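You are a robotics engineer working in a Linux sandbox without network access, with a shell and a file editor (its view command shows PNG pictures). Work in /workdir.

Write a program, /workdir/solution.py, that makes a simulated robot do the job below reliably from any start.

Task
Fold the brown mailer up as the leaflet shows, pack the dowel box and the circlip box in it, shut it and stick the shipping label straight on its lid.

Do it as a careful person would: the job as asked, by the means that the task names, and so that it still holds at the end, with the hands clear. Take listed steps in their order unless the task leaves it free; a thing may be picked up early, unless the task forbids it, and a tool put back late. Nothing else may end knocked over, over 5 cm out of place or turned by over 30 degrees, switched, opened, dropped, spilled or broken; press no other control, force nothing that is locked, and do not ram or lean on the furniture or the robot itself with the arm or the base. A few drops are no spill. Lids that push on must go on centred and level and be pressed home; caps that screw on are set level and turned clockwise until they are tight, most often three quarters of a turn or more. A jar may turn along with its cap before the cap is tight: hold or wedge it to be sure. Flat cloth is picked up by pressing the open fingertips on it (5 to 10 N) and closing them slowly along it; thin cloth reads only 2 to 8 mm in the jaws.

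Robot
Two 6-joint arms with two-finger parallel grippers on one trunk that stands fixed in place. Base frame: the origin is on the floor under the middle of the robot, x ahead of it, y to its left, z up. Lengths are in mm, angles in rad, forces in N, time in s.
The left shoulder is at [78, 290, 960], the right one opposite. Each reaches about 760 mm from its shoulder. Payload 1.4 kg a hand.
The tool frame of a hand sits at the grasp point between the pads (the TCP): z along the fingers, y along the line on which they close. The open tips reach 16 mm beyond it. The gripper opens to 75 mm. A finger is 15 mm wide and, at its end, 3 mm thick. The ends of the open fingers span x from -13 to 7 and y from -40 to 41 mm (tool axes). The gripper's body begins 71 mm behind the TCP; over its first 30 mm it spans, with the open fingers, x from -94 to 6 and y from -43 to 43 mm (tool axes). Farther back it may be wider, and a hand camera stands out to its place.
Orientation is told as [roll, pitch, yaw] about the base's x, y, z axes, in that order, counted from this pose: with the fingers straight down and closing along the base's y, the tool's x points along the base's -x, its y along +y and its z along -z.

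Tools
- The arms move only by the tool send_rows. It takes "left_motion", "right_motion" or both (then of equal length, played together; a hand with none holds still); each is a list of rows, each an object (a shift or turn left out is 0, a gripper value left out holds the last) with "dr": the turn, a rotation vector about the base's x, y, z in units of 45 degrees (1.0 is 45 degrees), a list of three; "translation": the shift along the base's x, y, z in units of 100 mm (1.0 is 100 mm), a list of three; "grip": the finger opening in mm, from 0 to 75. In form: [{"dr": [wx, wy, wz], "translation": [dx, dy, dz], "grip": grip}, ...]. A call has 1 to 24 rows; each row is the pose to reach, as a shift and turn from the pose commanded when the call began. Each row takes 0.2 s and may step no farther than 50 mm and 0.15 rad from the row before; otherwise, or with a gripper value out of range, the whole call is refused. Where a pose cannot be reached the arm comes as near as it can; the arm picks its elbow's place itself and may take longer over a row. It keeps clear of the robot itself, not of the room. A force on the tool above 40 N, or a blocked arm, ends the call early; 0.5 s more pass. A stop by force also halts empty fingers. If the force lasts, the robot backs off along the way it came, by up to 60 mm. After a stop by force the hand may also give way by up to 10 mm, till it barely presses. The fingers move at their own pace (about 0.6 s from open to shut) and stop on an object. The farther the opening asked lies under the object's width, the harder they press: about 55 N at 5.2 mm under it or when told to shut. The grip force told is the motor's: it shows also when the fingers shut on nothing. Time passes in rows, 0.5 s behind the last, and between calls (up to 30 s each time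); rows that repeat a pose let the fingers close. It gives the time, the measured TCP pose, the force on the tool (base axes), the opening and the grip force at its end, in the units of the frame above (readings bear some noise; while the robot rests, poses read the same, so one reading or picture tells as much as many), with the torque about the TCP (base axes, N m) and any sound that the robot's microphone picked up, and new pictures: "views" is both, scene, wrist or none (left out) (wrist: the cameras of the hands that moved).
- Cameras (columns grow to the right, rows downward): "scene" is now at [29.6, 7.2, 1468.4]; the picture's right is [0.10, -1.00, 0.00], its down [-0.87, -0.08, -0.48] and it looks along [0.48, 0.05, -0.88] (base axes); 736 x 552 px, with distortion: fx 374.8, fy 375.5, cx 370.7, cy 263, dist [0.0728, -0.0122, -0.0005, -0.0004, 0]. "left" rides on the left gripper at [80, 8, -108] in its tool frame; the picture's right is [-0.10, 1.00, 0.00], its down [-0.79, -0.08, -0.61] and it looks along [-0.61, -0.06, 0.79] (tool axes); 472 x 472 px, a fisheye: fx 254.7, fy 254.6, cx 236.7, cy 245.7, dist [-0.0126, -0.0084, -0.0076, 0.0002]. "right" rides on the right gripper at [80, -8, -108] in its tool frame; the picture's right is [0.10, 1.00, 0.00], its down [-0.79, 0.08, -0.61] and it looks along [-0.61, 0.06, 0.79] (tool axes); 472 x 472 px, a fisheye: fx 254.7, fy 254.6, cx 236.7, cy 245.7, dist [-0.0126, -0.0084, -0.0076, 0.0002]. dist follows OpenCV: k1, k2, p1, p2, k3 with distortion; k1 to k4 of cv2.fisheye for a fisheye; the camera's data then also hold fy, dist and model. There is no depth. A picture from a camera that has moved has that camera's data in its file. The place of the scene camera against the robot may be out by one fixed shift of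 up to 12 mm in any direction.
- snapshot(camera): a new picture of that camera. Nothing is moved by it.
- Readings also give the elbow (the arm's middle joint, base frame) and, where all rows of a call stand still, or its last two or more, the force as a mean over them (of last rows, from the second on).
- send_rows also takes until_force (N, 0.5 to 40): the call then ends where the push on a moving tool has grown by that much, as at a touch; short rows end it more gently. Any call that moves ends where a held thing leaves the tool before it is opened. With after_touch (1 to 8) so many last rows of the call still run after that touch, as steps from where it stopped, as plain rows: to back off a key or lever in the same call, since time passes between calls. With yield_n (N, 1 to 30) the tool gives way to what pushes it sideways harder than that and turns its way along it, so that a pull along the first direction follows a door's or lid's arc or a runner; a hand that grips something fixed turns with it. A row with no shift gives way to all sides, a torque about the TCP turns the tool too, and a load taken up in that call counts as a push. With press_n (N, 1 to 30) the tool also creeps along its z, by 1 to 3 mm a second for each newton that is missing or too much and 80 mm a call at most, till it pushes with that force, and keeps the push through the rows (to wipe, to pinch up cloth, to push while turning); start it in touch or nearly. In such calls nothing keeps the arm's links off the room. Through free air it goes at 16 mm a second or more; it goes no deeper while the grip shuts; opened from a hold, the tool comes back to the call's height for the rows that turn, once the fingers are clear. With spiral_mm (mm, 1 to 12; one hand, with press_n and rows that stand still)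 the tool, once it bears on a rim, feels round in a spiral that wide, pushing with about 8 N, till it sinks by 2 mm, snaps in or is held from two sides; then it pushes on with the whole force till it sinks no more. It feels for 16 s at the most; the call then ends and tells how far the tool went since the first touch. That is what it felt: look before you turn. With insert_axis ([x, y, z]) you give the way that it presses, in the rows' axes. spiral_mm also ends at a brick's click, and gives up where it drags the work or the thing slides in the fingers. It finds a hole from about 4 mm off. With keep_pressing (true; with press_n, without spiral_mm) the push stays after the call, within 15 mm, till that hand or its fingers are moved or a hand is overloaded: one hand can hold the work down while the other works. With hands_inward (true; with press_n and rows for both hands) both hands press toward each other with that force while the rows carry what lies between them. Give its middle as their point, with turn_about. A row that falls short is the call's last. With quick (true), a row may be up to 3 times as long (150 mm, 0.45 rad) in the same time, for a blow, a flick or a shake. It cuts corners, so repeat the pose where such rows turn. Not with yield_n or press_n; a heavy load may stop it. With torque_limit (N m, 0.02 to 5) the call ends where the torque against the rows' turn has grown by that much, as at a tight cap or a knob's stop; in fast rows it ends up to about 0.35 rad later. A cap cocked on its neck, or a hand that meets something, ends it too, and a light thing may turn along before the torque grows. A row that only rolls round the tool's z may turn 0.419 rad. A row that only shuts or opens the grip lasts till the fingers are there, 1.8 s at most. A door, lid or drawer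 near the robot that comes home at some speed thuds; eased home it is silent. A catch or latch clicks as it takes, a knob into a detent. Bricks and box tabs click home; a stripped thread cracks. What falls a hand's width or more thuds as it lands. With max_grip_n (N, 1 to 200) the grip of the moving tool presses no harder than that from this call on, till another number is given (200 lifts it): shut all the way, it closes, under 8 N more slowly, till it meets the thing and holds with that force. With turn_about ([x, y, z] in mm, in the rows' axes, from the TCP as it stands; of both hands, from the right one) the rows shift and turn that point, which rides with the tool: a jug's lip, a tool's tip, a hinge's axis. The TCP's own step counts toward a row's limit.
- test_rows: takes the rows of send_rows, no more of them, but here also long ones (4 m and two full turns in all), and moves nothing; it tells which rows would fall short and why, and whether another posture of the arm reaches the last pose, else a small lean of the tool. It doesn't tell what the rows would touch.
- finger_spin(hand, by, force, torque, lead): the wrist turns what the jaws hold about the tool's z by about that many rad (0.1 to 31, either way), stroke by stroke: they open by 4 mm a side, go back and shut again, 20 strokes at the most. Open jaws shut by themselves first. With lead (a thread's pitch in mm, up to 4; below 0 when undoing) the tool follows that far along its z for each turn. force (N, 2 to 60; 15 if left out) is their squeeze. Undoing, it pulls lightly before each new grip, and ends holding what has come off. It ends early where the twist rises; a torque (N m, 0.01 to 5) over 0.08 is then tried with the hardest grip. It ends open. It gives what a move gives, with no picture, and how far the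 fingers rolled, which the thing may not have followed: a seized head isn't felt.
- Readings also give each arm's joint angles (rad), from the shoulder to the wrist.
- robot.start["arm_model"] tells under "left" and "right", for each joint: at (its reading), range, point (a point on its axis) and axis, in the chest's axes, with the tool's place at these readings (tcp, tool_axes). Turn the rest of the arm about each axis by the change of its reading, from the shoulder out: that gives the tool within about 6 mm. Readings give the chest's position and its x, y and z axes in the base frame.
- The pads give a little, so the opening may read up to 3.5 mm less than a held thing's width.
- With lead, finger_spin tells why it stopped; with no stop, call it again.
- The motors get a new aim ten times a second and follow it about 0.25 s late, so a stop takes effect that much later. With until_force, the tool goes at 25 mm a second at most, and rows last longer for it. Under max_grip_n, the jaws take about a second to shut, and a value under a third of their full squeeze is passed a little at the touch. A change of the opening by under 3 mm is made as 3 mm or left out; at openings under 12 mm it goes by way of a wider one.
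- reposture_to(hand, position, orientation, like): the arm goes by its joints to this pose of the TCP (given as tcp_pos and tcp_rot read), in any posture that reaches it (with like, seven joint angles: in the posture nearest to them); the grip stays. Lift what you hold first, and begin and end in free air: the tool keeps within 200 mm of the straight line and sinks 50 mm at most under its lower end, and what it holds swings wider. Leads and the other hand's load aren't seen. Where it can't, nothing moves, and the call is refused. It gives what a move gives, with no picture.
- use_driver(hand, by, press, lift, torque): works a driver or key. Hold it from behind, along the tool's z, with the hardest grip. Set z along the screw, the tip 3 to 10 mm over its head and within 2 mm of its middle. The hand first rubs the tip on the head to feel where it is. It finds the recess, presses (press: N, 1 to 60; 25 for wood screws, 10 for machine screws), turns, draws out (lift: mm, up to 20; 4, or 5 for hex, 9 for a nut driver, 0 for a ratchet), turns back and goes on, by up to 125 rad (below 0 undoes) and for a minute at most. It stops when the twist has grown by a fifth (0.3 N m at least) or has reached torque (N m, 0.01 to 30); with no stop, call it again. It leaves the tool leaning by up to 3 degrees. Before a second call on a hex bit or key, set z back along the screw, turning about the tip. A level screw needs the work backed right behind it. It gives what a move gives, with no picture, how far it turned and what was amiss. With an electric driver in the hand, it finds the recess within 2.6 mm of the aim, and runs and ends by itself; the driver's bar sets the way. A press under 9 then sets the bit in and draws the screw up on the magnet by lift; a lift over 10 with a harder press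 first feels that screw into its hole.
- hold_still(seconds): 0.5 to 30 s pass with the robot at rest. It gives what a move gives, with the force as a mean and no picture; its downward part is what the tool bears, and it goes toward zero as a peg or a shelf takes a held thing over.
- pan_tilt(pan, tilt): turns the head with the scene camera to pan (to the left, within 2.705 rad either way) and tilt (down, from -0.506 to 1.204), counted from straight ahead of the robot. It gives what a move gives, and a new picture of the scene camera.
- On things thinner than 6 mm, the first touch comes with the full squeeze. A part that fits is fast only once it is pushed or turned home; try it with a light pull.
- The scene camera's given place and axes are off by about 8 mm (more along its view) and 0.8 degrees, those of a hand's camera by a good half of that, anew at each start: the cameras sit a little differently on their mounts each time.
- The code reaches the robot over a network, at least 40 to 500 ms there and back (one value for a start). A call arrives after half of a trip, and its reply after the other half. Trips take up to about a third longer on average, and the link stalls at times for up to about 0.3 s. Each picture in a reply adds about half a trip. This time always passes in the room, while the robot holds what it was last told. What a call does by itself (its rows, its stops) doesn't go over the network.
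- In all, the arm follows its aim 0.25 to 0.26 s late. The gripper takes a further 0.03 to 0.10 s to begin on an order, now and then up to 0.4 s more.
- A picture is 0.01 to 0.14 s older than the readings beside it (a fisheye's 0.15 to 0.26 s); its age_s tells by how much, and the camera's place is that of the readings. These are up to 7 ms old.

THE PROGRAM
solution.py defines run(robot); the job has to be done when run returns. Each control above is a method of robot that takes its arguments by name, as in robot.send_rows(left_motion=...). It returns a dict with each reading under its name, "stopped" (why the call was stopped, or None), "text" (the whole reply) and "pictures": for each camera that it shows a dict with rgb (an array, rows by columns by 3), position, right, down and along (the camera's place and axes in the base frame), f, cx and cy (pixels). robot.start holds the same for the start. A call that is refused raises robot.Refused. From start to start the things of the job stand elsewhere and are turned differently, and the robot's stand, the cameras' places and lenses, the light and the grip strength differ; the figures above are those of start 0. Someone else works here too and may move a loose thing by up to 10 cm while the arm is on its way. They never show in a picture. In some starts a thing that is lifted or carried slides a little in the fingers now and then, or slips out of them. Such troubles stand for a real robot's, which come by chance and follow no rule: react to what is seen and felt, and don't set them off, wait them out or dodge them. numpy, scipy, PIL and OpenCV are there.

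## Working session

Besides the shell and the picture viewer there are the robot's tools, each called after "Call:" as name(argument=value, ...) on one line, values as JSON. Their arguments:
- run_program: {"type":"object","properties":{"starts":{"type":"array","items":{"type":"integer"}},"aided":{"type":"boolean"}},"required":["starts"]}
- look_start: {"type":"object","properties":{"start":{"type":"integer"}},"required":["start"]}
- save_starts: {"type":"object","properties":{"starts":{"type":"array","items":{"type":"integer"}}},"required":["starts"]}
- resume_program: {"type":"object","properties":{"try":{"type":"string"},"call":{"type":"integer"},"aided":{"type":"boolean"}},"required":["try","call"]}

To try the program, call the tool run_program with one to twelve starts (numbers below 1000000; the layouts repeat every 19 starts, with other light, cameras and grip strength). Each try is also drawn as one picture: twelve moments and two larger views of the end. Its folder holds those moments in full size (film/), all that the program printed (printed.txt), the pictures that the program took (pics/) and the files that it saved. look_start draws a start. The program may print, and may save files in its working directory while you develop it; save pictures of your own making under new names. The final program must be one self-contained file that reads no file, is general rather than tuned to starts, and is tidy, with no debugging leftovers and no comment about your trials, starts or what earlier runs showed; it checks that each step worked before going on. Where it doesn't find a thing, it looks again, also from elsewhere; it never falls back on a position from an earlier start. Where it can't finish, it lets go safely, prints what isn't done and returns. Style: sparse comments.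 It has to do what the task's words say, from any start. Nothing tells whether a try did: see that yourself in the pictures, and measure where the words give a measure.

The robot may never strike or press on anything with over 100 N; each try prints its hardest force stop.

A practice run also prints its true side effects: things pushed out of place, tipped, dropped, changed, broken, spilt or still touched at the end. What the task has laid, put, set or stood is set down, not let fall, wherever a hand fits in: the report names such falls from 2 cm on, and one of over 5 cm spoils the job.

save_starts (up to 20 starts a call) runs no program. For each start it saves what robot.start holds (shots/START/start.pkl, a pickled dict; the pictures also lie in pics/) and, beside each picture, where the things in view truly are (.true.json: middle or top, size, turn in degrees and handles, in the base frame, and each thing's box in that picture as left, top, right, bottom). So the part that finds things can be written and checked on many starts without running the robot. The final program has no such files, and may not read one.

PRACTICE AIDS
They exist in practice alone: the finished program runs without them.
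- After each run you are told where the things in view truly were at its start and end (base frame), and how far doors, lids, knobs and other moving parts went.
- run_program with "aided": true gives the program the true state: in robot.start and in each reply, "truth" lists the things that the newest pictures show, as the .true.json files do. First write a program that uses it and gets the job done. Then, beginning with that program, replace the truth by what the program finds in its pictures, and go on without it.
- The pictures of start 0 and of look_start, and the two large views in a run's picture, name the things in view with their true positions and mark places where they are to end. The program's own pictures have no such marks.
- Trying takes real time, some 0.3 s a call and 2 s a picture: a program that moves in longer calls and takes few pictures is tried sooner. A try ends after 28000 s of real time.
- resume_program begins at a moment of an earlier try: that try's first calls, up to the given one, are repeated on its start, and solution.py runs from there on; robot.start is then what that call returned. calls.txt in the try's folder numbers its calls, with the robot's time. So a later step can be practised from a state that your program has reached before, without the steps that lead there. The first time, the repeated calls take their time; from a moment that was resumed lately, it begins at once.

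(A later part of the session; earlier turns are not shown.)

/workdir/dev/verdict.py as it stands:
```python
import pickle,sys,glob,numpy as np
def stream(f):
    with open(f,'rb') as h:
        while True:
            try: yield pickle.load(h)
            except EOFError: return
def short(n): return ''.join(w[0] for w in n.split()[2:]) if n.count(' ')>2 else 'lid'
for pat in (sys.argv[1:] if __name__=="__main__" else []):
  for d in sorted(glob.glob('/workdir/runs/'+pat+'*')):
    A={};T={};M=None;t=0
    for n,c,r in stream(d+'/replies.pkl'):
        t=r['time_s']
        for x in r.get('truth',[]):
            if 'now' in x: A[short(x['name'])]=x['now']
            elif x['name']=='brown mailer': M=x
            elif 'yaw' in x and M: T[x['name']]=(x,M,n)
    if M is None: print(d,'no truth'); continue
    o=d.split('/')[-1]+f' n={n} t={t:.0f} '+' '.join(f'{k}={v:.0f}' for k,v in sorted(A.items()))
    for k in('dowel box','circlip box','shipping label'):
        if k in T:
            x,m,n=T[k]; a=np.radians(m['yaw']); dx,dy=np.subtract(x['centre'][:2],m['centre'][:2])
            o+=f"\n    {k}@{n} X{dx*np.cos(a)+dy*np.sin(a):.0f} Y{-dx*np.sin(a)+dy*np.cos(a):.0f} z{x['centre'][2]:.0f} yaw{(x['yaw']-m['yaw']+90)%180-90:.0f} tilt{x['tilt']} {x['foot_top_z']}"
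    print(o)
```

```bash
cd /workdir && python dev/verdict.py 118 && ls runs/118_start157 | head -30 && tail -60 runs/118_start157/log.txt
```

```text
118_start145 n=378 t=814 bw=91 fw=89 lbe=90 lfe=90 lid=92 liw=99 llw=103 low=90 lwt=81 rbe=90 rfe=90 riw=87 rlw=103 row=90 rwt=92 tf=88
    dowel box@332 X29 Y6 z751 yaw-89 tilt0 [743.0, 760.0]
    circlip box@332 X-34 Y7 z752 yaw-90 tilt0 [743.0, 761.0]
    shipping label@378 X16 Y3 z802 yaw2 tilt3 [800.0, 804.0]
118_start146 n=376 t=810 bw=91 fw=89 lbe=90 lfe=90 lid=91 liw=98 llw=103 low=90 lwt=81 rbe=90 rfe=90 riw=92 rlw=103 row=90 rwt=87 tf=88
    dowel box@329 X26 Y2 z751 yaw-90 tilt0 [743.0, 760.0]
    circlip box@376 X-35 Y4 z752 yaw-90 tilt0 [743.0, 761.0]
    shipping label@376 X19 Y2 z802 yaw-1 tilt3 [800.0, 804.0]
118_start147 n=350 t=733 bw=91 fw=89 lbe=90 lfe=90 lid=91 liw=94 llw=103 low=90 lwt=85 rbe=90 rfe=90 riw=89 rlw=102 row=90 rwt=90 tf=88
    dowel box@304 X28 Y3 z751 yaw-90 tilt0 [743.0, 760.0]
    circlip box@350 X-33 Y2 z752 yaw-90 tilt0 [743.0, 761.0]
    shipping label@350 X21 Y3 z802 yaw0 tilt3 [800.0, 804.0]
118_start148 n=348 t=877 bw=91 fw=89 lbe=90 lfe=90 lid=91 liw=91 llw=103 low=90 lwt=88 rbe=90 rfe=90 riw=87 rlw=103 row=90 rwt=92 tf=88
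    dowel box@302 X29 Y7 z751 yaw-90 tilt0 [743.0, 760.0]
    circlip box@302 X-32 Y7 z752 yaw-90 tilt0 [743.0, 761.0]
    shipping label@348 X17 Y2 z802 yaw1 tilt3 [800.0, 804.0]
118_start149 n=365 t=790 bw=91 fw=89 lbe=90 lfe=90 lid=92 liw=99 llw=103 low=90 lwt=80 rbe=90 rfe=90 riw=87 rlw=100 row=90 rwt=92 tf=88
    dowel box@365 X30 Y7 z751 yaw-90 tilt0 [743.0, 760.0]
    circlip box@319 X-34 Y8 z752 yaw89 tilt0 [743.0, 761.0]
    shipping label@365 X19 Y3 z802 yaw0 tilt3 [800.0, 804.0]
118_start150 n=371 t=834 bw=91 fw=89 lbe=90 lfe=90 lid=91 liw=87 llw=103 low=90 lwt=92 rbe=90 rfe=90 riw=90 rlw=103 row=90 rwt=89 tf=88
    dowel box@325 X29 Y6 z751 yaw-88 tilt0 [743.0, 760.0]
    circlip box@371 X-32 Y1 z752 yaw89 tilt0 [743.0, 761.0]
    shipping label@371 X20 Y4 z802 yaw0 tilt2 [800.0, 804.0]
118_start151 n=335 t=762 bw=91 fw=89 lbe=90 lfe=90 lid=91 liw=86 llw=103 low=90 lwt=93 rbe=90 rfe=90 riw=89 rlw=103 row=90 rwt=91 tf=88
    dowel box@289 X29 Y5 z751 yaw-89 tilt0 [743.0, 760.0]
    circlip box@289 X-32 Y2 z752 yaw-89 tilt0 [743.0, 761.0]
    shipping label@335 X18 Y-0 z802 yaw-1 tilt3 [800.0, 804.0]
118_start152 n=353 t=849 bw=91 fw=89 lbe=90 lfe=90 lid=91 liw=99 llw=103 low=90 lwt=80 rbe=90 rfe=90 riw=86 rlw=103 row=90 rwt=93 tf=88
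    dowel box@307 X26 Y9 z751 yaw89 tilt0 [743.0, 760.0]
    circlip box@307 X-35 Y5 z752 yaw89 tilt0 [743.0, 761.0]
    shipping label@353 X20 Y1 z802 yaw-1 tilt3 [800.0, 804.0]
118_start153 n=359 t=794 bw=91 fw=89 lbe=90 lfe=90 lid=91 liw=96 llw=103 low=90 lwt=83 rbe=90 rfe=90 riw=98 rlw=101 row=90 rwt=81 tf=88
    dowel box@313 X26 Y-4 z751 yaw89 tilt0 [743.0, 760.0]
    circlip box@313 X-34 Y-1 z752 yaw89 tilt0 [743.0, 761.0]
    shipping label@359 X17 Y3 z802 yaw-1 tilt3 [800.0, 804.0]
118_start154 n=331 t=783 bw=91 fw=89 lbe=90 lfe=90 lid=91 liw=88 llw=103 low=90 lwt=92 rbe=90 rfe=90 riw=88 rlw=103 row=90 rwt=92 tf=88
    dowel box@285 X25 Y8 z751 yaw-90 tilt0 [743.0, 760.0]
    circlip box@285 X-34 Y4 z752 yaw89 tilt0 [743.0, 761.0]
    shipping label@331 X18 Y1 z802 yaw1 tilt3 [800.0, 804.0]
118_start156 n=347 t=733 bw=91 fw=89 lbe=90 lfe=90 lid=91 liw=98 llw=103 low=90 lwt=81 rbe=90 rfe=90 riw=96 rlw=103 row=90 rwt=83 tf=88
    dowel box@300 X30 Y-0 z751 yaw89 tilt0 [743.0, 760.0]
    circlip box@347 X-31 Y1 z752 yaw-90 tilt0 [743.0, 761.0]
    shipping label@347 X20 Y2 z802 yaw-1 tilt3 [800.0, 804.0]
118_start157 n=423 t=941 bw=91 fw=90 lbe=90 lfe=90 lid=82 liw=92 llw=103 low=90 lwt=87 rbe=90 rfe=90 riw=88 rlw=102 row=90 rwt=91 tf=97
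    dowel box@423 X33 Y-7 z751 yaw-88 tilt0 [743.0, 760.0]
    circlip box@373 X-36 Y5 z752 yaw-90 tilt0 [743.0, 761.0]
    shipping label@423 X16 Y5 z810 yaw2 tilt7 [805.0, 815.0]
calls.txt
film
film.png
keys.txt
log.txt
pics
printed.txt
replies.pkl
solution.py
state00.key
state00.pkl
state01.key
state01.pkl
state02.key
state02.pkl
state03.key
state03.pkl
state04.key
state04.pkl
state05.key
state05.pkl
state06.key
state06.pkl
state07.key
state07.pkl
state08.key
state08.pkl
state09.key
state09.pkl
state10.key
360 shut_lid/fold_tuck/push_tuck R[ 15.   3. 152.] lag[-0. 14.  7.] f[1. 1. 4.] g67.8 holdlag[-10.  -5.  -6.] F=3.2 M430,-16,-89 tf=101
360     tuck angle 106 radius 30.5 need 3.9
361 shut_lid/fold_tuck/push_tuck R[ 15.   8. 141.] lag[-2. 11.  8.] f[2. 1. 5.] g35.2 holdlag[-10.  -4.  -6.] F=2.6 M431,-16,-89 tf=115
361     tuck angle 121 radius 34.4 need 3.6
362 shut_lid R[ 15.   8. 116.] lag[3. 1. 0.] f[ 0. -1.  2.] g35.8 L[-31.  54.  62.] lag[-6. -4. -6.] f[-2.  0. 11.] g3.5 M435,-20,-86 lid=42
363 shut_lid L[-165.   19.  146.] lag[ 2. -2. -4.] f[ 0. -0. -0.] g23.8 M438,-20,-86 llw=103
365 shut_lid L[ 0. 79. 42.] lag[-1. -1.  2.] f[-0. -2. -0.] g0.0 M438,-20,-86 
366   fit card [447. -17. -86.] share 0.95 err 9.0,3.0,-0.3  [1]
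367 !! stopped in row 11 (right hand): the held thing left the tool; the commanded pose is now the measured one
368 shut_lid R[  7. -25.  75.] lag[ 5.  1. -3.] f[0. 1. 1.] g50.2 L[ 0. 59. 42.] lag[-3. -2. -3.] f[1. 0. 0.] g0.0 M438,-21,-84 tf=97 lid=82
369 shut_lid R[  8. -32.  64.] lag[6. 6. 5.] f[ 2. -2. 15.] g50.2 M438,-21,-84 
370 shut_lid R[  8. -21. 104.] lag[ 1. -1. -4.] f[-0. -1. -1.] g50.0 L[-190.   70.  110.] lag[ 0. -3. -2.] f[1. 2. 0.] g0.0 M438,-21,-84 
373   fit card [447. -18. -85.] share 0.96 err 9.3,2.6,-0.5  [1]
374   fit card [448. -22. -85.] share 0.91 err 9.8,-1.3,-0.9  [1]
374   like 90 88 7806
374   like 72 90 7212
374   like 60 75 6364
374   like 60 10 6439
374 == 11 the label t=857 real=1766
377   fit paper [ 575.  469. -122.] share 0.92 err 9.4,3.4,-0.1 [1]
379 stick_label/take_label L[-490.  153.   75.] lag[ 1. -2.  1.] f[-0. -2.  1.] g29.5 M438,-21,-84 
380 stick_label/take_label L[-490.  153.   75.] lag[1. 0. 4.] f[-0.  0.  1.] g0.2 M438,-21,-84 
381 stick_label/take_label L[-522.  111.  135.] lag[-0.  1. -2.] f[ 0.  1. -0.] g0.2 M438,-21,-84 
382   fit card [447. -18. -85.] share 0.97 err 9.3,2.7,-0.5  [1]
385 stick_label/lay_label L[ 20. -25.  69.] lag[-0.  3. 10.] f[-3. -1.  2.] g0.2 M438,-21,-84 
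387   fit paper [17.  5.  2.] share 0.80 err 8.3,2.4,-0.8 [2]
387   fit paper [17.  5.  2.] share 0.80 err 8.3,2.4,-0.8 [2]
387   fit paper [17.  6.  2.] share 0.80 err 8.4,2.4,-0.8 [2]
387   like None None 552
387   like None None 660
389 stick_label/press/press R[20. 25. 63.] lag[3. 1. 3.] f[-0. -1.  5.] g0.0 M438,-21,-84 
390 stick_label/press/press R[20. 25. 64.] lag[4. 2. 2.] f[ 1. -3.  6.] g0.0 M438,-21,-85 
391 stick_label L[ 20. -25.  69.] lag[ 0.  3. 12.] f[-1. -1.  2.] g8.5 M438,-21,-85 
392 !! left hand out of reach, approached as far as the arm can: row 1 (row 1: the arm would meet the other arm; short by 4.0 mm and 0.0 rad)
393 !! left hand out of reach, approached as far as the arm can: row 1 (row 1: the arm would meet the other arm; short by 5.0 mm and 0.0 rad)
394 !! left hand out of reach, approached as far as the arm can: row 1 (row 1: the arm would meet the other arm; short by 22.0 mm and 0.017 rad)
394 stick_label L[-30. -49. 114.] lag[ 50.  27. -33.] f[-3. -0.  1.] g8.5 M438,-21,-85 
395 stick_label/release R[20. 25. 91.] lag[ 1. -1. -3.] f[-2.  4. -0.] g0.0 M438,-21,-85 
400 stick_label/press/press R[20.  0. 63.] lag[2. 2. 6.] f[-1. -1.  5.] g0.0 M438,-21,-85 
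401 stick_label/press/press R[20.  0. 64.] lag[1. 2. 4.] f[ 0. -2.  8.] g0.0 M438,-21,-85 
402 stick_label/release R[20.  0. 91.] lag[ 3. -2. -4.] f[-0.  1. -1.] g0.0 M438,-21,-85 
404 stick_label/press/press R[  2. -28.  63.] lag[3. 0. 9.] f[ 1. -1.  8.] g0.0 M438,-21,-85 
405 stick_label/press/press R[  2. -28.  71.] lag[3. 1. 1.] f[ 0. -2.  8.] g0.0 M438,-21,-85 
406 stick_label/release R[  2. -28.  91.] lag[ 2. -2. -4.] f[-0.  1. -2.] g0.0 M438,-21,-85 
408 stick_label/press/press R[ 38. -28.  63.] lag[-1. -0.  9.] f[-1.  1.  9.] g0.0 M438,-21,-85 
409 stick_label/press/press R[ 38. -28.  71.] lag[0. 0. 1.] f[-0. -3.  7.] g0.0 M438,-21,-85 
410 stick_label/release R[ 38. -28.  91.] lag[ 1. -2. -4.] f[ 1. -1. -1.] g0.0 M438,-21,-85 
412 stick_label/press/press R[38. 28. 63.] lag[-0. -0.  3.] f[-0. -1.  4.] g0.0 M438,-21,-85 rwt=91
413 stick_label/press/press R[38. 28. 62.] lag[1. 0. 3.] f[ 0. -1.  7.] g0.0 M438,-21,-85 
414 stick_label/release R[38. 28. 91.] lag[-0. -2. -3.] f[-1.  5. -0.] g0.0 M438,-21,-85 
416 stick_label/press/press R[ 2. 28. 63.] lag[-1. -0.  4.] f[ 1. -4.  4.] g0.0 M438,-21,-85 
417 stick_label/press/press R[ 2. 28. 60.] lag[2. 1. 5.] f[ 1. -3. 10.] g0.0 M438,-21,-85 
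418 stick_label/release R[ 2. 28. 91.] lag[ 1. -3. -8.] f[ 0. -1. -1.] g0.0 M438,-21,-85 
420   fit card [447. -19. -85.] share 0.96 err 9.3,2.2,0.5  [1]
422   fit paper [17.  6.  3.] share 0.64 err 10.6,1.7,1.4 [2]
422   fit paper [17.  6.  3.] share 0.63 err 10.6,1.7,1.6 [2]
422   fit paper [17.  6.  3.] share 0.64 err 10.6,1.7,1.5 [2]
422   like None None 715
422   like None None 825
423 == end lfe=90 liw=92 lwt=87 low=90 fw=90 rfe=90 riw=88 rwt=91 row=90 rbe=90 bw=91 lbe=90 rlw=102 tf=97 lid=82 llw=103 {'dowel box': ([434.0, -54.0, 751.0], 7.0, 0), 'circlip box': ([439.0, 15.0, 752.0], -174.0, 0), 'shipping label': ([444.0, -37.0, 810.0], -83.0, 7), 'label feeder': ([603.0, 443.0, 777.0], -122.0, 0), 'leaflet': ([894.0, 87.0, 873.0], -86.0, 0)} t=941 real=1894
```

```bash
cd /workdir && grep -n "def \|^class " src/i_job.py && sed -n '/def fold_tuck/,/def take_label/p' src/i_job.py
```

```text
8:def expect(condition, trouble):
13:class Job:
16:    def __init__(self, robot):
24:    def placed(self, side, ways):
27:    def move(self, side, ways, wait=0):
30:    def travel(self, side, way, height=110):
33:    def lag(self, side, way):
36:    def rest(self, side):
39:    def pinch(self, side, ways, layers=ONE_LAYER):
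43:    def press(self, side, way, height=100):
48:    def hold(self, side, way, leave):
53:    def renew_hold(self, side):
57:    def release(self, side):
61:    def hold_front(self, side, angle):
64:    def take_front(self, side, angle):
77:    def take_lid(self, side, lean, force):
96:    def hand_over(self, side):
102:    def carry(self, stage, angle):
122:    def view(self, side=None):
126:    def fold(self, folds):
129:    def look(self, doubts=(), reach=10, choices=()):
144:    def park(self, sides=SIDES, height=200):
147:    def other_views(self):
162:    def find(self, name, finder, view):
167:    def find_box(self, name, view):
170:    def find_label(self, view):
174:    def calibrate(self, looks, views=()):
182:    def survey(self):
195:        def cost(side):
204:    def others(self, name, mailers=()):
209:    def pick_box(self, name, box, grasp):
230:    def holds_box(self, name):
233:    def put_box(self, name, grasp, T, height, opening):
253:    def stage_box(self, name, swept, mailer):
280:    def clear_table(self):
296:    def drag_blank(self):
323:    def hook(self, side, hook):
335:    def raise_front(self):
370:    def raise_back(self):
390:    def fold_ear(self, side, ear):
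404:    def fold_ears(self):
412:    def raise_side(self, side):
429:    def roll_side(self, side):
440:    def seat_side(self, side):
455:    def latch_side(self, side):
474:    def first_side(self):
481:    def second_side(self):
488:    def slide(self, stage):
497:    def fetch_box(self, name):
506:    def pack_box(self, name):
524:    def pack(self):
533:    def fold_wing(self, side):
547:    def fold_wings(self):
558:    def push_tuck(self, ways):
560:        def sway():
569:    def fold_tuck(self):
589:    def shut_lid(self):
616:    def take_label(self):
626:    def label_on_lid(self):
634:    def lay_label(self):
652:    def stick_label(self):
677:    def let_go(self):
691:    def steps(self):
699:def run(robot):
    def fold_tuck(self):
        """The soft arm would overshoot the short flap, so each push starts from where the finger has got to."""
        self.move(RIGHT, REACH_TUCK)
        for _ in range(3):
            angle, force, aim = 0, 3, 42
            for _ in range(18):
                angle, radius, force = self.push_tuck([tucking(min(angle + 16, 116), force, radius=aim)])
                aim = np.clip(aim + 0.6 * (38 - radius), 28, 47)
                force = np.clip(min(force, force * radius / 38), 1, np.interp(angle, (30, 80), (7, 5.5)))
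                if angle > 104 or not 20 < radius < 50:
                    break
            if angle > 104 and radius < 50:
                closing = [tucking(119, force, 50, aim), tucking(123, 0.85 * force, 35, aim)]
                angle, radius, _ = self.push_tuck(closing)
                if radius > 20 and self.body.reading(RIGHT, 'force')[2] > 1.8 and self.body.gap(RIGHT) < 42:
                    return
            above = tucking(0).but((0, -radius * sind(angle), 30), pace=20)
            self.move(RIGHT, [above, REACH_TUCK[-1].but(35 * UP), REACH_TUCK[-1]])
        raise Unfinished('the tuck flap could not be folded')

    def shut_lid(self):
        body = self.body
        self.fold_tuck()
        turning = [WING_GRIPS[LEFT].hold(lean, 10) for lean in HALF_SHUT]
        body.move({RIGHT: self.placed(RIGHT, STEER_HALF), LEFT: self.placed(LEFT, turning)}, wait=1)
        del body.holds[LEFT]
        self.move(LEFT, LEAVE_HALF)
        self.move(LEFT, [Way((190, 40, 150), hand(yaw, 0, roll), grip=0) for yaw, roll in ((-60, 25), (0, 20), (50, 5))]
                  + REACH_BACK)
        self.fold({'lid': 41, 'tuck': 114, ('wing', LEFT): 103})
        self.look()
        stop = BACKSTOP.but(force=(0, -3, 0))
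        body.move({RIGHT: self.placed(RIGHT, STEER_DOWN + TUCK_IN),
                   LEFT: self.placed(LEFT, [stop] * len(STEER_DOWN) + [BACKSTOP] * len(TUCK_IN))}, wait=1)
        expect(self.lag(RIGHT, TUCK_IN[-1])[2] < 20, 'the tuck flap did not go in')
        self.move(RIGHT, PRESS_LID, wait=2)
        expect(self.lag(RIGHT, PRESS_LID[-1])[2] < 10, 'the lid did not go down')
        body.move({RIGHT: self.placed(RIGHT, OFF_LID), LEFT: self.placed(LEFT, LEAVE_BACK)})
        self.travel(RIGHT, REST.but(grip=0))
        self.fold(SHUT)
        self.look()
        view = self.view(RIGHT)
        seen = fit_shape([view], self.mailer, reach=6)[0]
        expect(max((SHUT, *AJAR), key=lambda folds: likeness(view, seen.changed(folds))) is SHUT, 'the lid is not shut')

    # ---- the label

    def take_label(self):
```

```bash
cd /workdir && cat src/f_motion.py
```

```text
# ---------------------------------------------------------------- motion

TIP = vec(7, 0, 16)        # the corner of the shut fingertips on the camera's side
TCP = vec(0, 0, 0)


class Way:
    """Puts the tool's point `at` on `point`, with that opening, exerting that force there and that couple.

    The hand gets there in rows of at most `pace` mm.
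    """

    def __init__(self, point, turn, at=TIP, grip=None, force=(0, 0, 0), pace=30, couple=(0, 0, 0)):
        self.point, self.force, self.grip, self.pace = vec(*point), vec(*force), grip, pace
        self.pose = frame(turn, point) @ shift(*-vec(*at))
        self.moment = np.cross(self.point - self.pose[:3, 3], self.force) + couple

    def but(self, by=(0, 0, 0), **changes):
        at = apply(inverse(self.pose), self.point)
        values = {'grip': self.grip, 'force': self.force, 'pace': self.pace, **changes}
        return Way(self.point + by, self.pose[:3, :3], at, **values)

    def placed(self, T, side=RIGHT):
        """This way in the room, mirrored for the left hand."""
        way, mirror = copy(self), T @ np.diag([side, 1, 1, 1])
        way.pose = mirror @ self.pose @ np.diag([1, side, 1, 1])
        way.point = apply(mirror, self.point)
        way.force, way.moment = mirror[:3, :3] @ self.force, side * mirror[:3, :3] @ self.moment
        return way

    def against(self, other, share):
        """Also bears a share of the other hand's force, of which the table takes the downward part."""
        way, load = copy(self), share * np.maximum(other.force, (-np.inf, -np.inf, 0))
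        way.force = self.force - load
        way.moment = self.moment - np.cross(other.point - self.pose[:3, 3], load)
        return way


def pushing(ways, force):
    """The ways with that force added along their course."""
    course = np.gradient([way.point for way in ways], axis=0)
    return [way.but(force=way.force + force * d / max(np.linalg.norm(d), 0.5)) for way, d in zip(ways, course)]


def passage(arm, start, end, height):
    """Ways from a pose to a way: up to a height, across with the wrist turning as its joints allow, down."""
    a, b = (shift(0, 0, max(height - apply(T, TIP)[2], 0)) @ T for T in (start, end.pose))
    qa, qb = arm.solve(a), arm.solve(b)
    ways = [Way(apply(a, TIP) * (1 - t) + apply(b, TIP) * t, arm.forward(qa * (1 - t) + qb * t)[:3, :3], pace=45)
            for t in np.linspace(0, 1, int(abs(qb - qa).max() / 0.4) + 2)]
    for way in ways[1:]:
        way.grip = end.grip
    return ways + [end]


def rows_needed(poses, pace, turn=0.138):
    steps = [difference(a, b) for a, b in zip(poses, poses[1:])]
    return int(max(max(np.linalg.norm(d[:3]) / pace, np.linalg.norm(d[3:]) / turn) for d in steps)) + 1


def opening(before, after, t):
    """An opening on the way, in steps that are long enough for the gripper to make them as they are."""
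    if before is None or after is None:
        return after
    steps = max(abs(after - before) // 4, 1)
    return before + (after - before) * round(t * steps) / steps


class Body:
    """Moves the hands along ways, while a hand that holds the work keeps pressing on it."""

    def __init__(self, robot):
        self.robot, self.reply = robot, robot.start
        self.arms = {side: Arm(side) for side in SIDES}
        self.aims = {side: arm.read_pose(self.reply) for side, arm in self.arms.items()}
        self.holds, self.adrift = {}, set()
        self.clicks = 0

    def call(self, control, **arguments):
        self.reply = {**self.reply, 'pictures': {}, **getattr(self.robot, control)(**arguments)}
        self.clicks += self.reply['text'].count('click')
        return self.reply

    def reading(self, side, name):
        return np.array(self.reply[f'{self.arms[side].name}_{name}'], float)

    def gap(self, side):
        return float(self.reading(side, 'finger_gap'))

    def pose(self, side):
        return self.arms[side].true_pose(self.arms[side].joints(self.reply))

    def lag(self, side, way):
        """How far the way's point on the tool is from its place."""
        return apply(self.pose(side) @ inverse(way.pose), way.point) - way.point

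    def move(self, paths, wait=0, share=0.7):
        """Plays paths of equal length (side -> ways), then stands still for so many rows."""
        leader = next(iter(paths.values()))
        for side, hold in self.holds.items():
            paths = {side: [hold.against(way, share) for way in leader], **paths}
        goals = [{side: (self.arms[side].command(way.pose, way.force, way.moment), way.grip, way.pace)
                  for side, way in zip(paths, ways)} for ways in zip(*paths.values())]
        goals += goals[-1:] * wait
        slips = bumps = 0
        while goals:
            rows, ends = self.rows_to(goals, 0.5 if bumps else 1)
            done, reply = self.send(rows[:24])
            stop = reply['stopped']
            if stop and 'left the tool' in reply['text'] and slips < 5:
                slips += 1
            elif stop and not bumps:
                bumps += 1
            elif stop:
                raise Stopped(f'a hand was stopped: {stop}')
            elif done < min(len(rows), 24):
                done = min(end for end in ends if end >= done)
            goals = goals[sum(end <= done for end in ends):]

    def rows_to(self, goals, speed):
        """Rows (side -> pose, grip) through the goals, and how many of them lead to each goal."""
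        rows, ends, before = [], [], {side: (self.aims[side], None, 0) for side in goals[0]}
        for goal in goals:
            count = max(rows_needed([before[side][0], T], pace * speed) for side, (T, _, pace) in goal.items())
            for count in range(count, 3 * count + 1):
                poses = {side: [before[side][0], *(self.arms[side].within(blend(before[side][0], T, t))
                                                   for t in np.arange(1, count + 1) / count)]
                         for side, (T, _, _) in goal.items()}
                if max(rows_needed(path, 48, 0.146) for path in poses.values()) == 1:
                    break
            for i in range(1, count + 1):
                rows.append({side: (poses[side][i], opening(before[side][1], grip, i / count))
                             for side, (_, grip, _) in goal.items()})
            ends.append(len(rows))
            before = goal
        return rows, ends

    def send(self, rows):
        """Gives the number of rows that were played, and the reply."""
        motions = {}
        for side in rows[0]:
            motion = motions[self.arms[side].name + '_motion'] = []
            for T, grip in (row[side] for row in rows):
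                d = difference(self.aims[side], T)
                motion.append({'translation': (d[:3] / 100).tolist(), 'dr': (d[3:] / (np.pi / 4)).tolist(),
                               **({} if grip is None else {'grip': float(np.clip(grip, 0, 75))})})
        reply = self.call('send_rows', **motions)
        stopped = re.search(r'stopped in row (\d+)', reply['text'])
        short = dict(re.findall(r'(left|right) hand out of reach\D*(\d+)', reply['text']))
        done = int(stopped.group(1)) - 1 if stopped else min(map(int, short.values()), default=len(rows))
        for side, arm in self.arms.items():
            if reply['stopped'] or arm.name in short:
                self.aims[side] = arm.read_pose(reply)
                self.adrift.add(side)
            elif side in rows[0]:
                self.aims[side] = rows[done - 1][side][0]
            if arm.name in short and not reply['stopped'] or f'{arm.name} hand): the arm was blocked' in reply['text']:
                self.settle(side)
        return done, reply

    def settle(self, side):
        """After a stop the commanded pose is known only roughly; this makes it the pose at which the hand stands."""
        pose = self.arms[side].read_pose(self.reply)
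        position, turn, joints = (self.reading(side, name).tolist() for name in ('tcp_pos', 'tcp_rot', 'joint angles'))
        with suppress(self.robot.Refused):
            self.call('reposture_to', hand=self.arms[side].name, position=position, orientation=turn, like=joints)
            self.aims[side] = pose
            self.adrift.discard(side)

    def travel(self, ends, height=TABLE + 110):
        """Takes free hands to their ways (side -> way) through the air."""
        for side in self.adrift.intersection(ends):
            self.settle(side)
        paths = {side: passage(self.arms[side], self.pose(side), end, height) for side, end in ends.items()}
        count = max(map(len, paths.values()))
        self.move({side: path[:-1] + path[-2:-1] * (count - len(path)) + path[-1:] for side, path in paths.items()})

    def press(self, side, way):
        """Lands on the way's point and presses down with its force; gives the way that does so."""
        part = way.but(force=0.55 * way.force, pace=12)
        self.move({side: [way.but(-2 * UP, force=TCP, pace=5), part]}, wait=1)
        arm = self.arms[side]
        softness = (arm.jacobian(arm.joints(self.reply))[2] ** 2 / STIFFNESS).sum() / 1000
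        excess = self.reading(side, 'force')[2] + part.force[2]
        way = way.but(UP * np.clip(excess * softness, -8, 8), pace=15)
        self.move({side: [way]}, wait=1)
        return way

    def dwell(self, seconds):
        self.call('hold_still', seconds=seconds)
```

View /workdir/runs/118_start157/film.png

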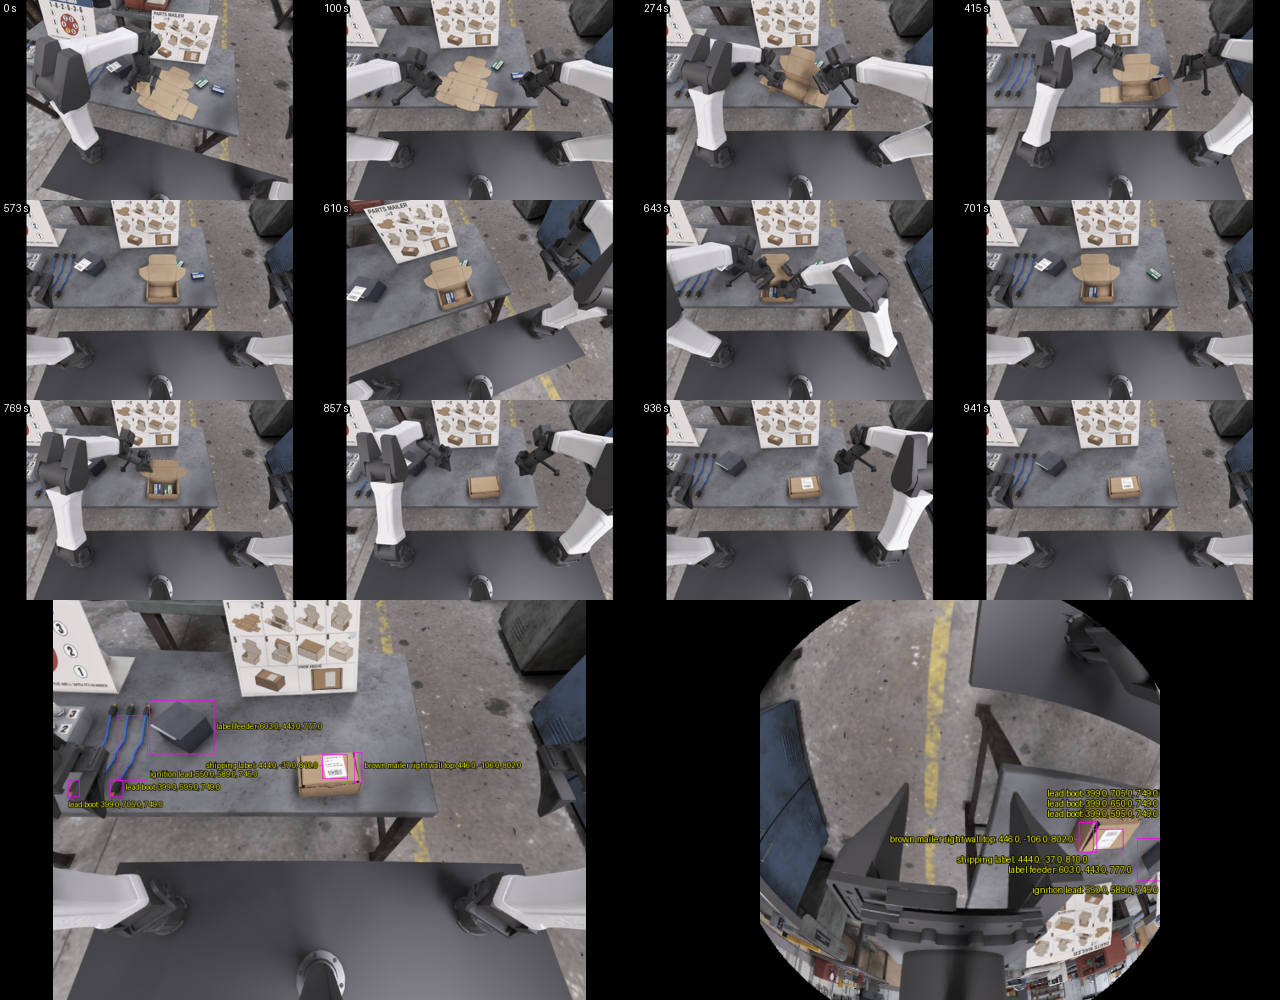

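```bash
cd /workdir && cat src/c_mailer.py && sed -n '195,335p' src/i_job.py
```

```text
# ---------------------------------------------------------------- the mailer

def both_halves(half):
    return half + [(-x, y) for x, y in half[::-1] if x]


def cut_out():
    """Panels of the blank: name -> parent, point on the crease, its axis, outline."""
    panels = {
        'floor': (None, (0, 0), (1, 0), both_halves([(88, -54), (88, 54)])),
        'front': ('floor', (0, -54), (-1, 0),
                  both_halves([(0, -104.5), (7, -107.5), (10, -114.5), (85, -114.5), (85, -54)])),
        'back': ('floor', (0, 54), (1, 0), both_halves([(85, 54), (85, 115)])),
        'lid': ('back', (0, 115), (1, 0), both_halves([(78, 115), (78, 219.5)])),
        'tuck': ('lid', (0, 219.5), (1, 0), both_halves([(74, 219.5), (74, 255), (68.5, 267.5), (56, 273)])),
    }
    ear = [(85, 57.5), (131, 57.5), (135, 61.5), (135, 98), (110, 112.5), (85, 113.5)]
    inner = [(156, 51), (215.5, 48.5), (215.5, 38), (218.5, 37), (218.5, 20), (215.5, 19)]
    flaps = {
        'outer': ('floor', [(88, -55.5), (149.5, -55.5), (149.5, 55.5), (88, 55.5)]),
        'top': ('outer', [(149.5, -51), (156, -51), (156, 51), (149.5, 51)]),
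        'inner': ('top', inner + [(x, -y) for x, y in inner[::-1]]),
        'front ear': ('front', [(x, -y) for x, y in ear]),
        'back ear': ('back', ear),
        'wing': ('lid', [(78, 117.5), (90, 120.5), (100, 127), (115, 143), (129.5, 163), (129.5, 195), (78, 214)]),
    }
    for side, (name, (parent, outline)) in product(SIDES, flaps.items()):
        panels[name, side] = (parent if parent in panels else (parent, side), (outline[0][0] * side, 0),
                              (0, -side), [(x * side, y) for x, y in outline])
    return panels


PANELS = cut_out()
CARD = 3.0
RIMS = {name: along_outline([(x, y, 0) for x, y in panel[3]], 4) for name, panel in PANELS.items()}


class Mailer:
    """Where the mailer lies and how far each crease is folded."""

    ink = 'card'

    def __init__(self, place, folds=()):
        self.place = vec(*place)
        self.folds = {**dict.fromkeys(PANELS, 0.0), **dict(folds)}

    @property
    def frame(self):
        return planar(self.place)

    def changed(self, folds=(), by=(0, 0, 0)):
        return Mailer(self.place + by, {**self.folds, **dict(folds)})

    def outlines(self, layers=2):
        """Outline of each panel in the room, at so many depths in the card."""
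        frames, outlines = {None: self.frame}, []
        for name, (parent, point, axis, _) in PANELS.items():
            R, p = rotation(vec(*axis, 0) * np.radians(self.folds[name])), vec(*point, CARD / 2)
            frames[name] = frames[parent] @ frame(R, p - R @ p)
            outlines += [apply(frames[name], RIMS[name] + UP * depth) for depth in np.linspace(0, CARD, layers)]
        return outlines


        def cost(side):
            stages = (front_stage(side), back_stage(side), side_stage(-side, True))
            turn = offset(self.mailer.place, stages[0].usual)[2]
            return sum(self.room.cost(self.room.best_place(stage), stage) for stage in stages) + abs(turn) / 45

        self.first = min(SIDES, key=cost)

    # ---- the boxes

    def others(self, name, mailers=()):
        """What stands in the way of a hand at that box, with the open mailer in those frames."""
        return ([box for other, box in self.boxes.items() if other != name]
                + [Block((0, y, 0), size, T) for T in mailers for y, size in STANDING_SIZES])

    def pick_box(self, name, box, grasp):
        """Tells whether the box came up in the hand."""
        body = self.body
        body.travel({RIGHT: grasp.but((-12, 0, 75), grip=75, pace=30).placed(box.frame)})
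        body.dwell(0.5)
        view = self.view(RIGHT)
        seen, value = search(view, box, range(-10, 11, 5), 20, 2)
        seen, share = fit_shape([view], seen, reach=6)
        if value < 0.5 or share < 0.35:
            return False
        way = grasp.but(grip=box.size[1] + 22).placed(seen.frame)
        body.move({RIGHT: [way.but(22 * UP, pace=25), way]}, wait=1)
        body.move({RIGHT: [way.but(-body.lag(RIGHT, way) * 0.7, grip=0)]}, wait=4)
        if self.holds_box(name):
            body.move({RIGHT: [way.but(40 * UP, grip=None, pace=15)]})
        else:
            self.room.missed.append(way.pose)
        if not self.holds_box(name):
            body.move({RIGHT: [way.but(20 * UP, grip=75), way.but(75 * UP, grip=75, pace=25)]})
        return self.holds_box(name)

    def holds_box(self, name):
        return abs(self.body.gap(RIGHT) + 1 - BOXES[name][0][1]) < 4

    def put_box(self, name, grasp, T, height, opening):
        """Sets the held box down in that frame, from that height."""
        body, (size, colour, _) = self.body, BOXES[name]
        above = grasp.placed(T).but(height * UP, pace=25)
        body.travel({RIGHT: above}, above.point[2])
        for _ in range(3):
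            body.move({RIGHT: [above]}, wait=1)
            if not self.holds_box(name):
                return None
            held = Block((0, 0, 0), size, body.pose(RIGHT) @ inverse(grasp.pose), colour)
            held, share = fit_shape([self.view(RIGHT)], held, reach=10)
            way = grasp.placed(T @ shift(-held.place[0] * (share > 0.4), 0, 0))
            way = way.but(-body.lag(RIGHT, above) * (0.7, 0.7, 0))
            down = [way.but(height * UP), way.but(12 * UP, pace=14), way.but(force=-2 * UP, pace=4)]
            body.move({RIGHT: down}, wait=1)
            if body.lag(RIGHT, way)[2] < 24:
                body.move({RIGHT: [way.but(grip=size[1] + opening)]}, wait=2)
                return body.move({RIGHT: [way.but(20 * UP), way.but(height * UP, pace=20)]})
        raise Unfinished(f'the {name} could not be set down')

    def stage_box(self, name, swept, mailer):
        """Tells whether the box could be laid clear of those points, to be gripped beside the mailer in that frame."""
        body, room = self.body, self.room
        for _ in range(6):
            box = self.boxes[name] = self.find_box(name, self.view())
            later = self.others(name, [mailer])
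            if box.distance(swept).min() > 22 and room.best_grasp(box, later)[0] < 8:
                return True
            now = self.others(name, [self.mailer.frame] if self.mailer.folds['back'] > 45 else [])
            cost, box, grasp = room.best_grasp(box, now, (PACKING_PITCH, -5, 12))
            if cost > 10 and room.is_far(box):
                above, *ways = room.pull(box)
                crowding = room.parking(box, box_grasp(box.size), later, swept)[0]
                if crowding > 20 or room.reach_cost(ways, now) > room.reach_cost(ways, []) + 6:
                    return False
                body.travel({RIGHT: above})
                body.move({RIGHT: ways})
            else:
                crowding, spot = room.parking(box, grasp, later + now[len(self.boxes) - 1:], swept)
                if cost > 25 or crowding > 45 or abs(offset(spot.place, box.place)).max() < 10:
                    return False
                if self.pick_box(name, box, grasp):
                    self.put_box(name, grasp, spot.frame, 40, 20)
            self.park([RIGHT], 110)
        self.boxes[name] = self.find_box(name, self.view())
        return False

    def clear_table(self):
        """Moves the boxes that lie where the mailer or a hand will pass, or else plans around them."""
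        room, first = self.room, self.first
        stages = [front_stage(first), back_stage(first), ear_stage(), side_stage(-first, True),
                  side_stage(first, False), self.label_grasp[-1]]
        places = [room.best_place(stage) for stage in stages]
        dragged = room.route(self.mailer.place, places[0])
        swept = room.swept(stages + [Stage([])] * len(dragged), places + dragged)
        self.park()
        names = sorted(BOXES, key=lambda name: self.boxes[name].place[0])
        left = [name for name in names if not self.stage_box(name, swept, planar(places[-1]))]
        if left:
            room.avoid([self.boxes[name] for name in left])

    # ---- folding

    def drag_blank(self):
        stage = front_stage(self.first)
        goal = self.room.best_place(stage)
        aside = {side: Way((235, 330, 130), hand(50, -20), grip=0, pace=45).placed(FACING, side) for side in SIDES}
        self.body.travel(aside)
        self.look(reach=14)
        for _ in range(12):
            before = self.mailer.place
            if self.room.suits(before, goal, stage):
                break
            end = self.room.route(before, goal)[0]
            paths = self.room.drag_stroke(before, end)
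            self.body.travel({side: path[0].but(12 * UP, force=TCP, pace=30) for side, path in paths.items()},
                             TABLE + 50)
            self.body.move({side: [path[0].but(-2 * UP, force=TCP, pace=5), path[0].but(force=-6 * UP, pace=8), *path,
                                   path[-1].but(force=-UP), path[-1].but(25 * UP, force=TCP)]
                            for side, path in paths.items()})
            self.body.travel(aside, TABLE + 60)
            self.mailer = Mailer(end)
            self.look(reach=20)
            near = (abs(offset(self.mailer.place, goal)) < (20, 20, 7)).all()
            if near and (abs(offset(before, self.mailer.place)) < (3, 3, 1)).all():
                break
        else:
            raise Unfinished('the mailer could not be brought within reach')
        self.calibrate(LOOKS[1:3], [self.view()])

    def hook(self, side, hook):
        """Tells whether the pad got under the flap's edge."""
        self.travel(side, hook.above, 95)
        self.move(side, hook.land)
        self.move(side, hook.pick)
        if self.lag(side, hook.pick[-1]) @ hook.out > -14:
            self.move(side, hook.walk)
            if self.lag(side, hook.walk[-1]) @ hook.out > -14:
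                return True
        self.move(side, [hook.above.but(30 * UP)])
        return False

    def raise_front(self):
```

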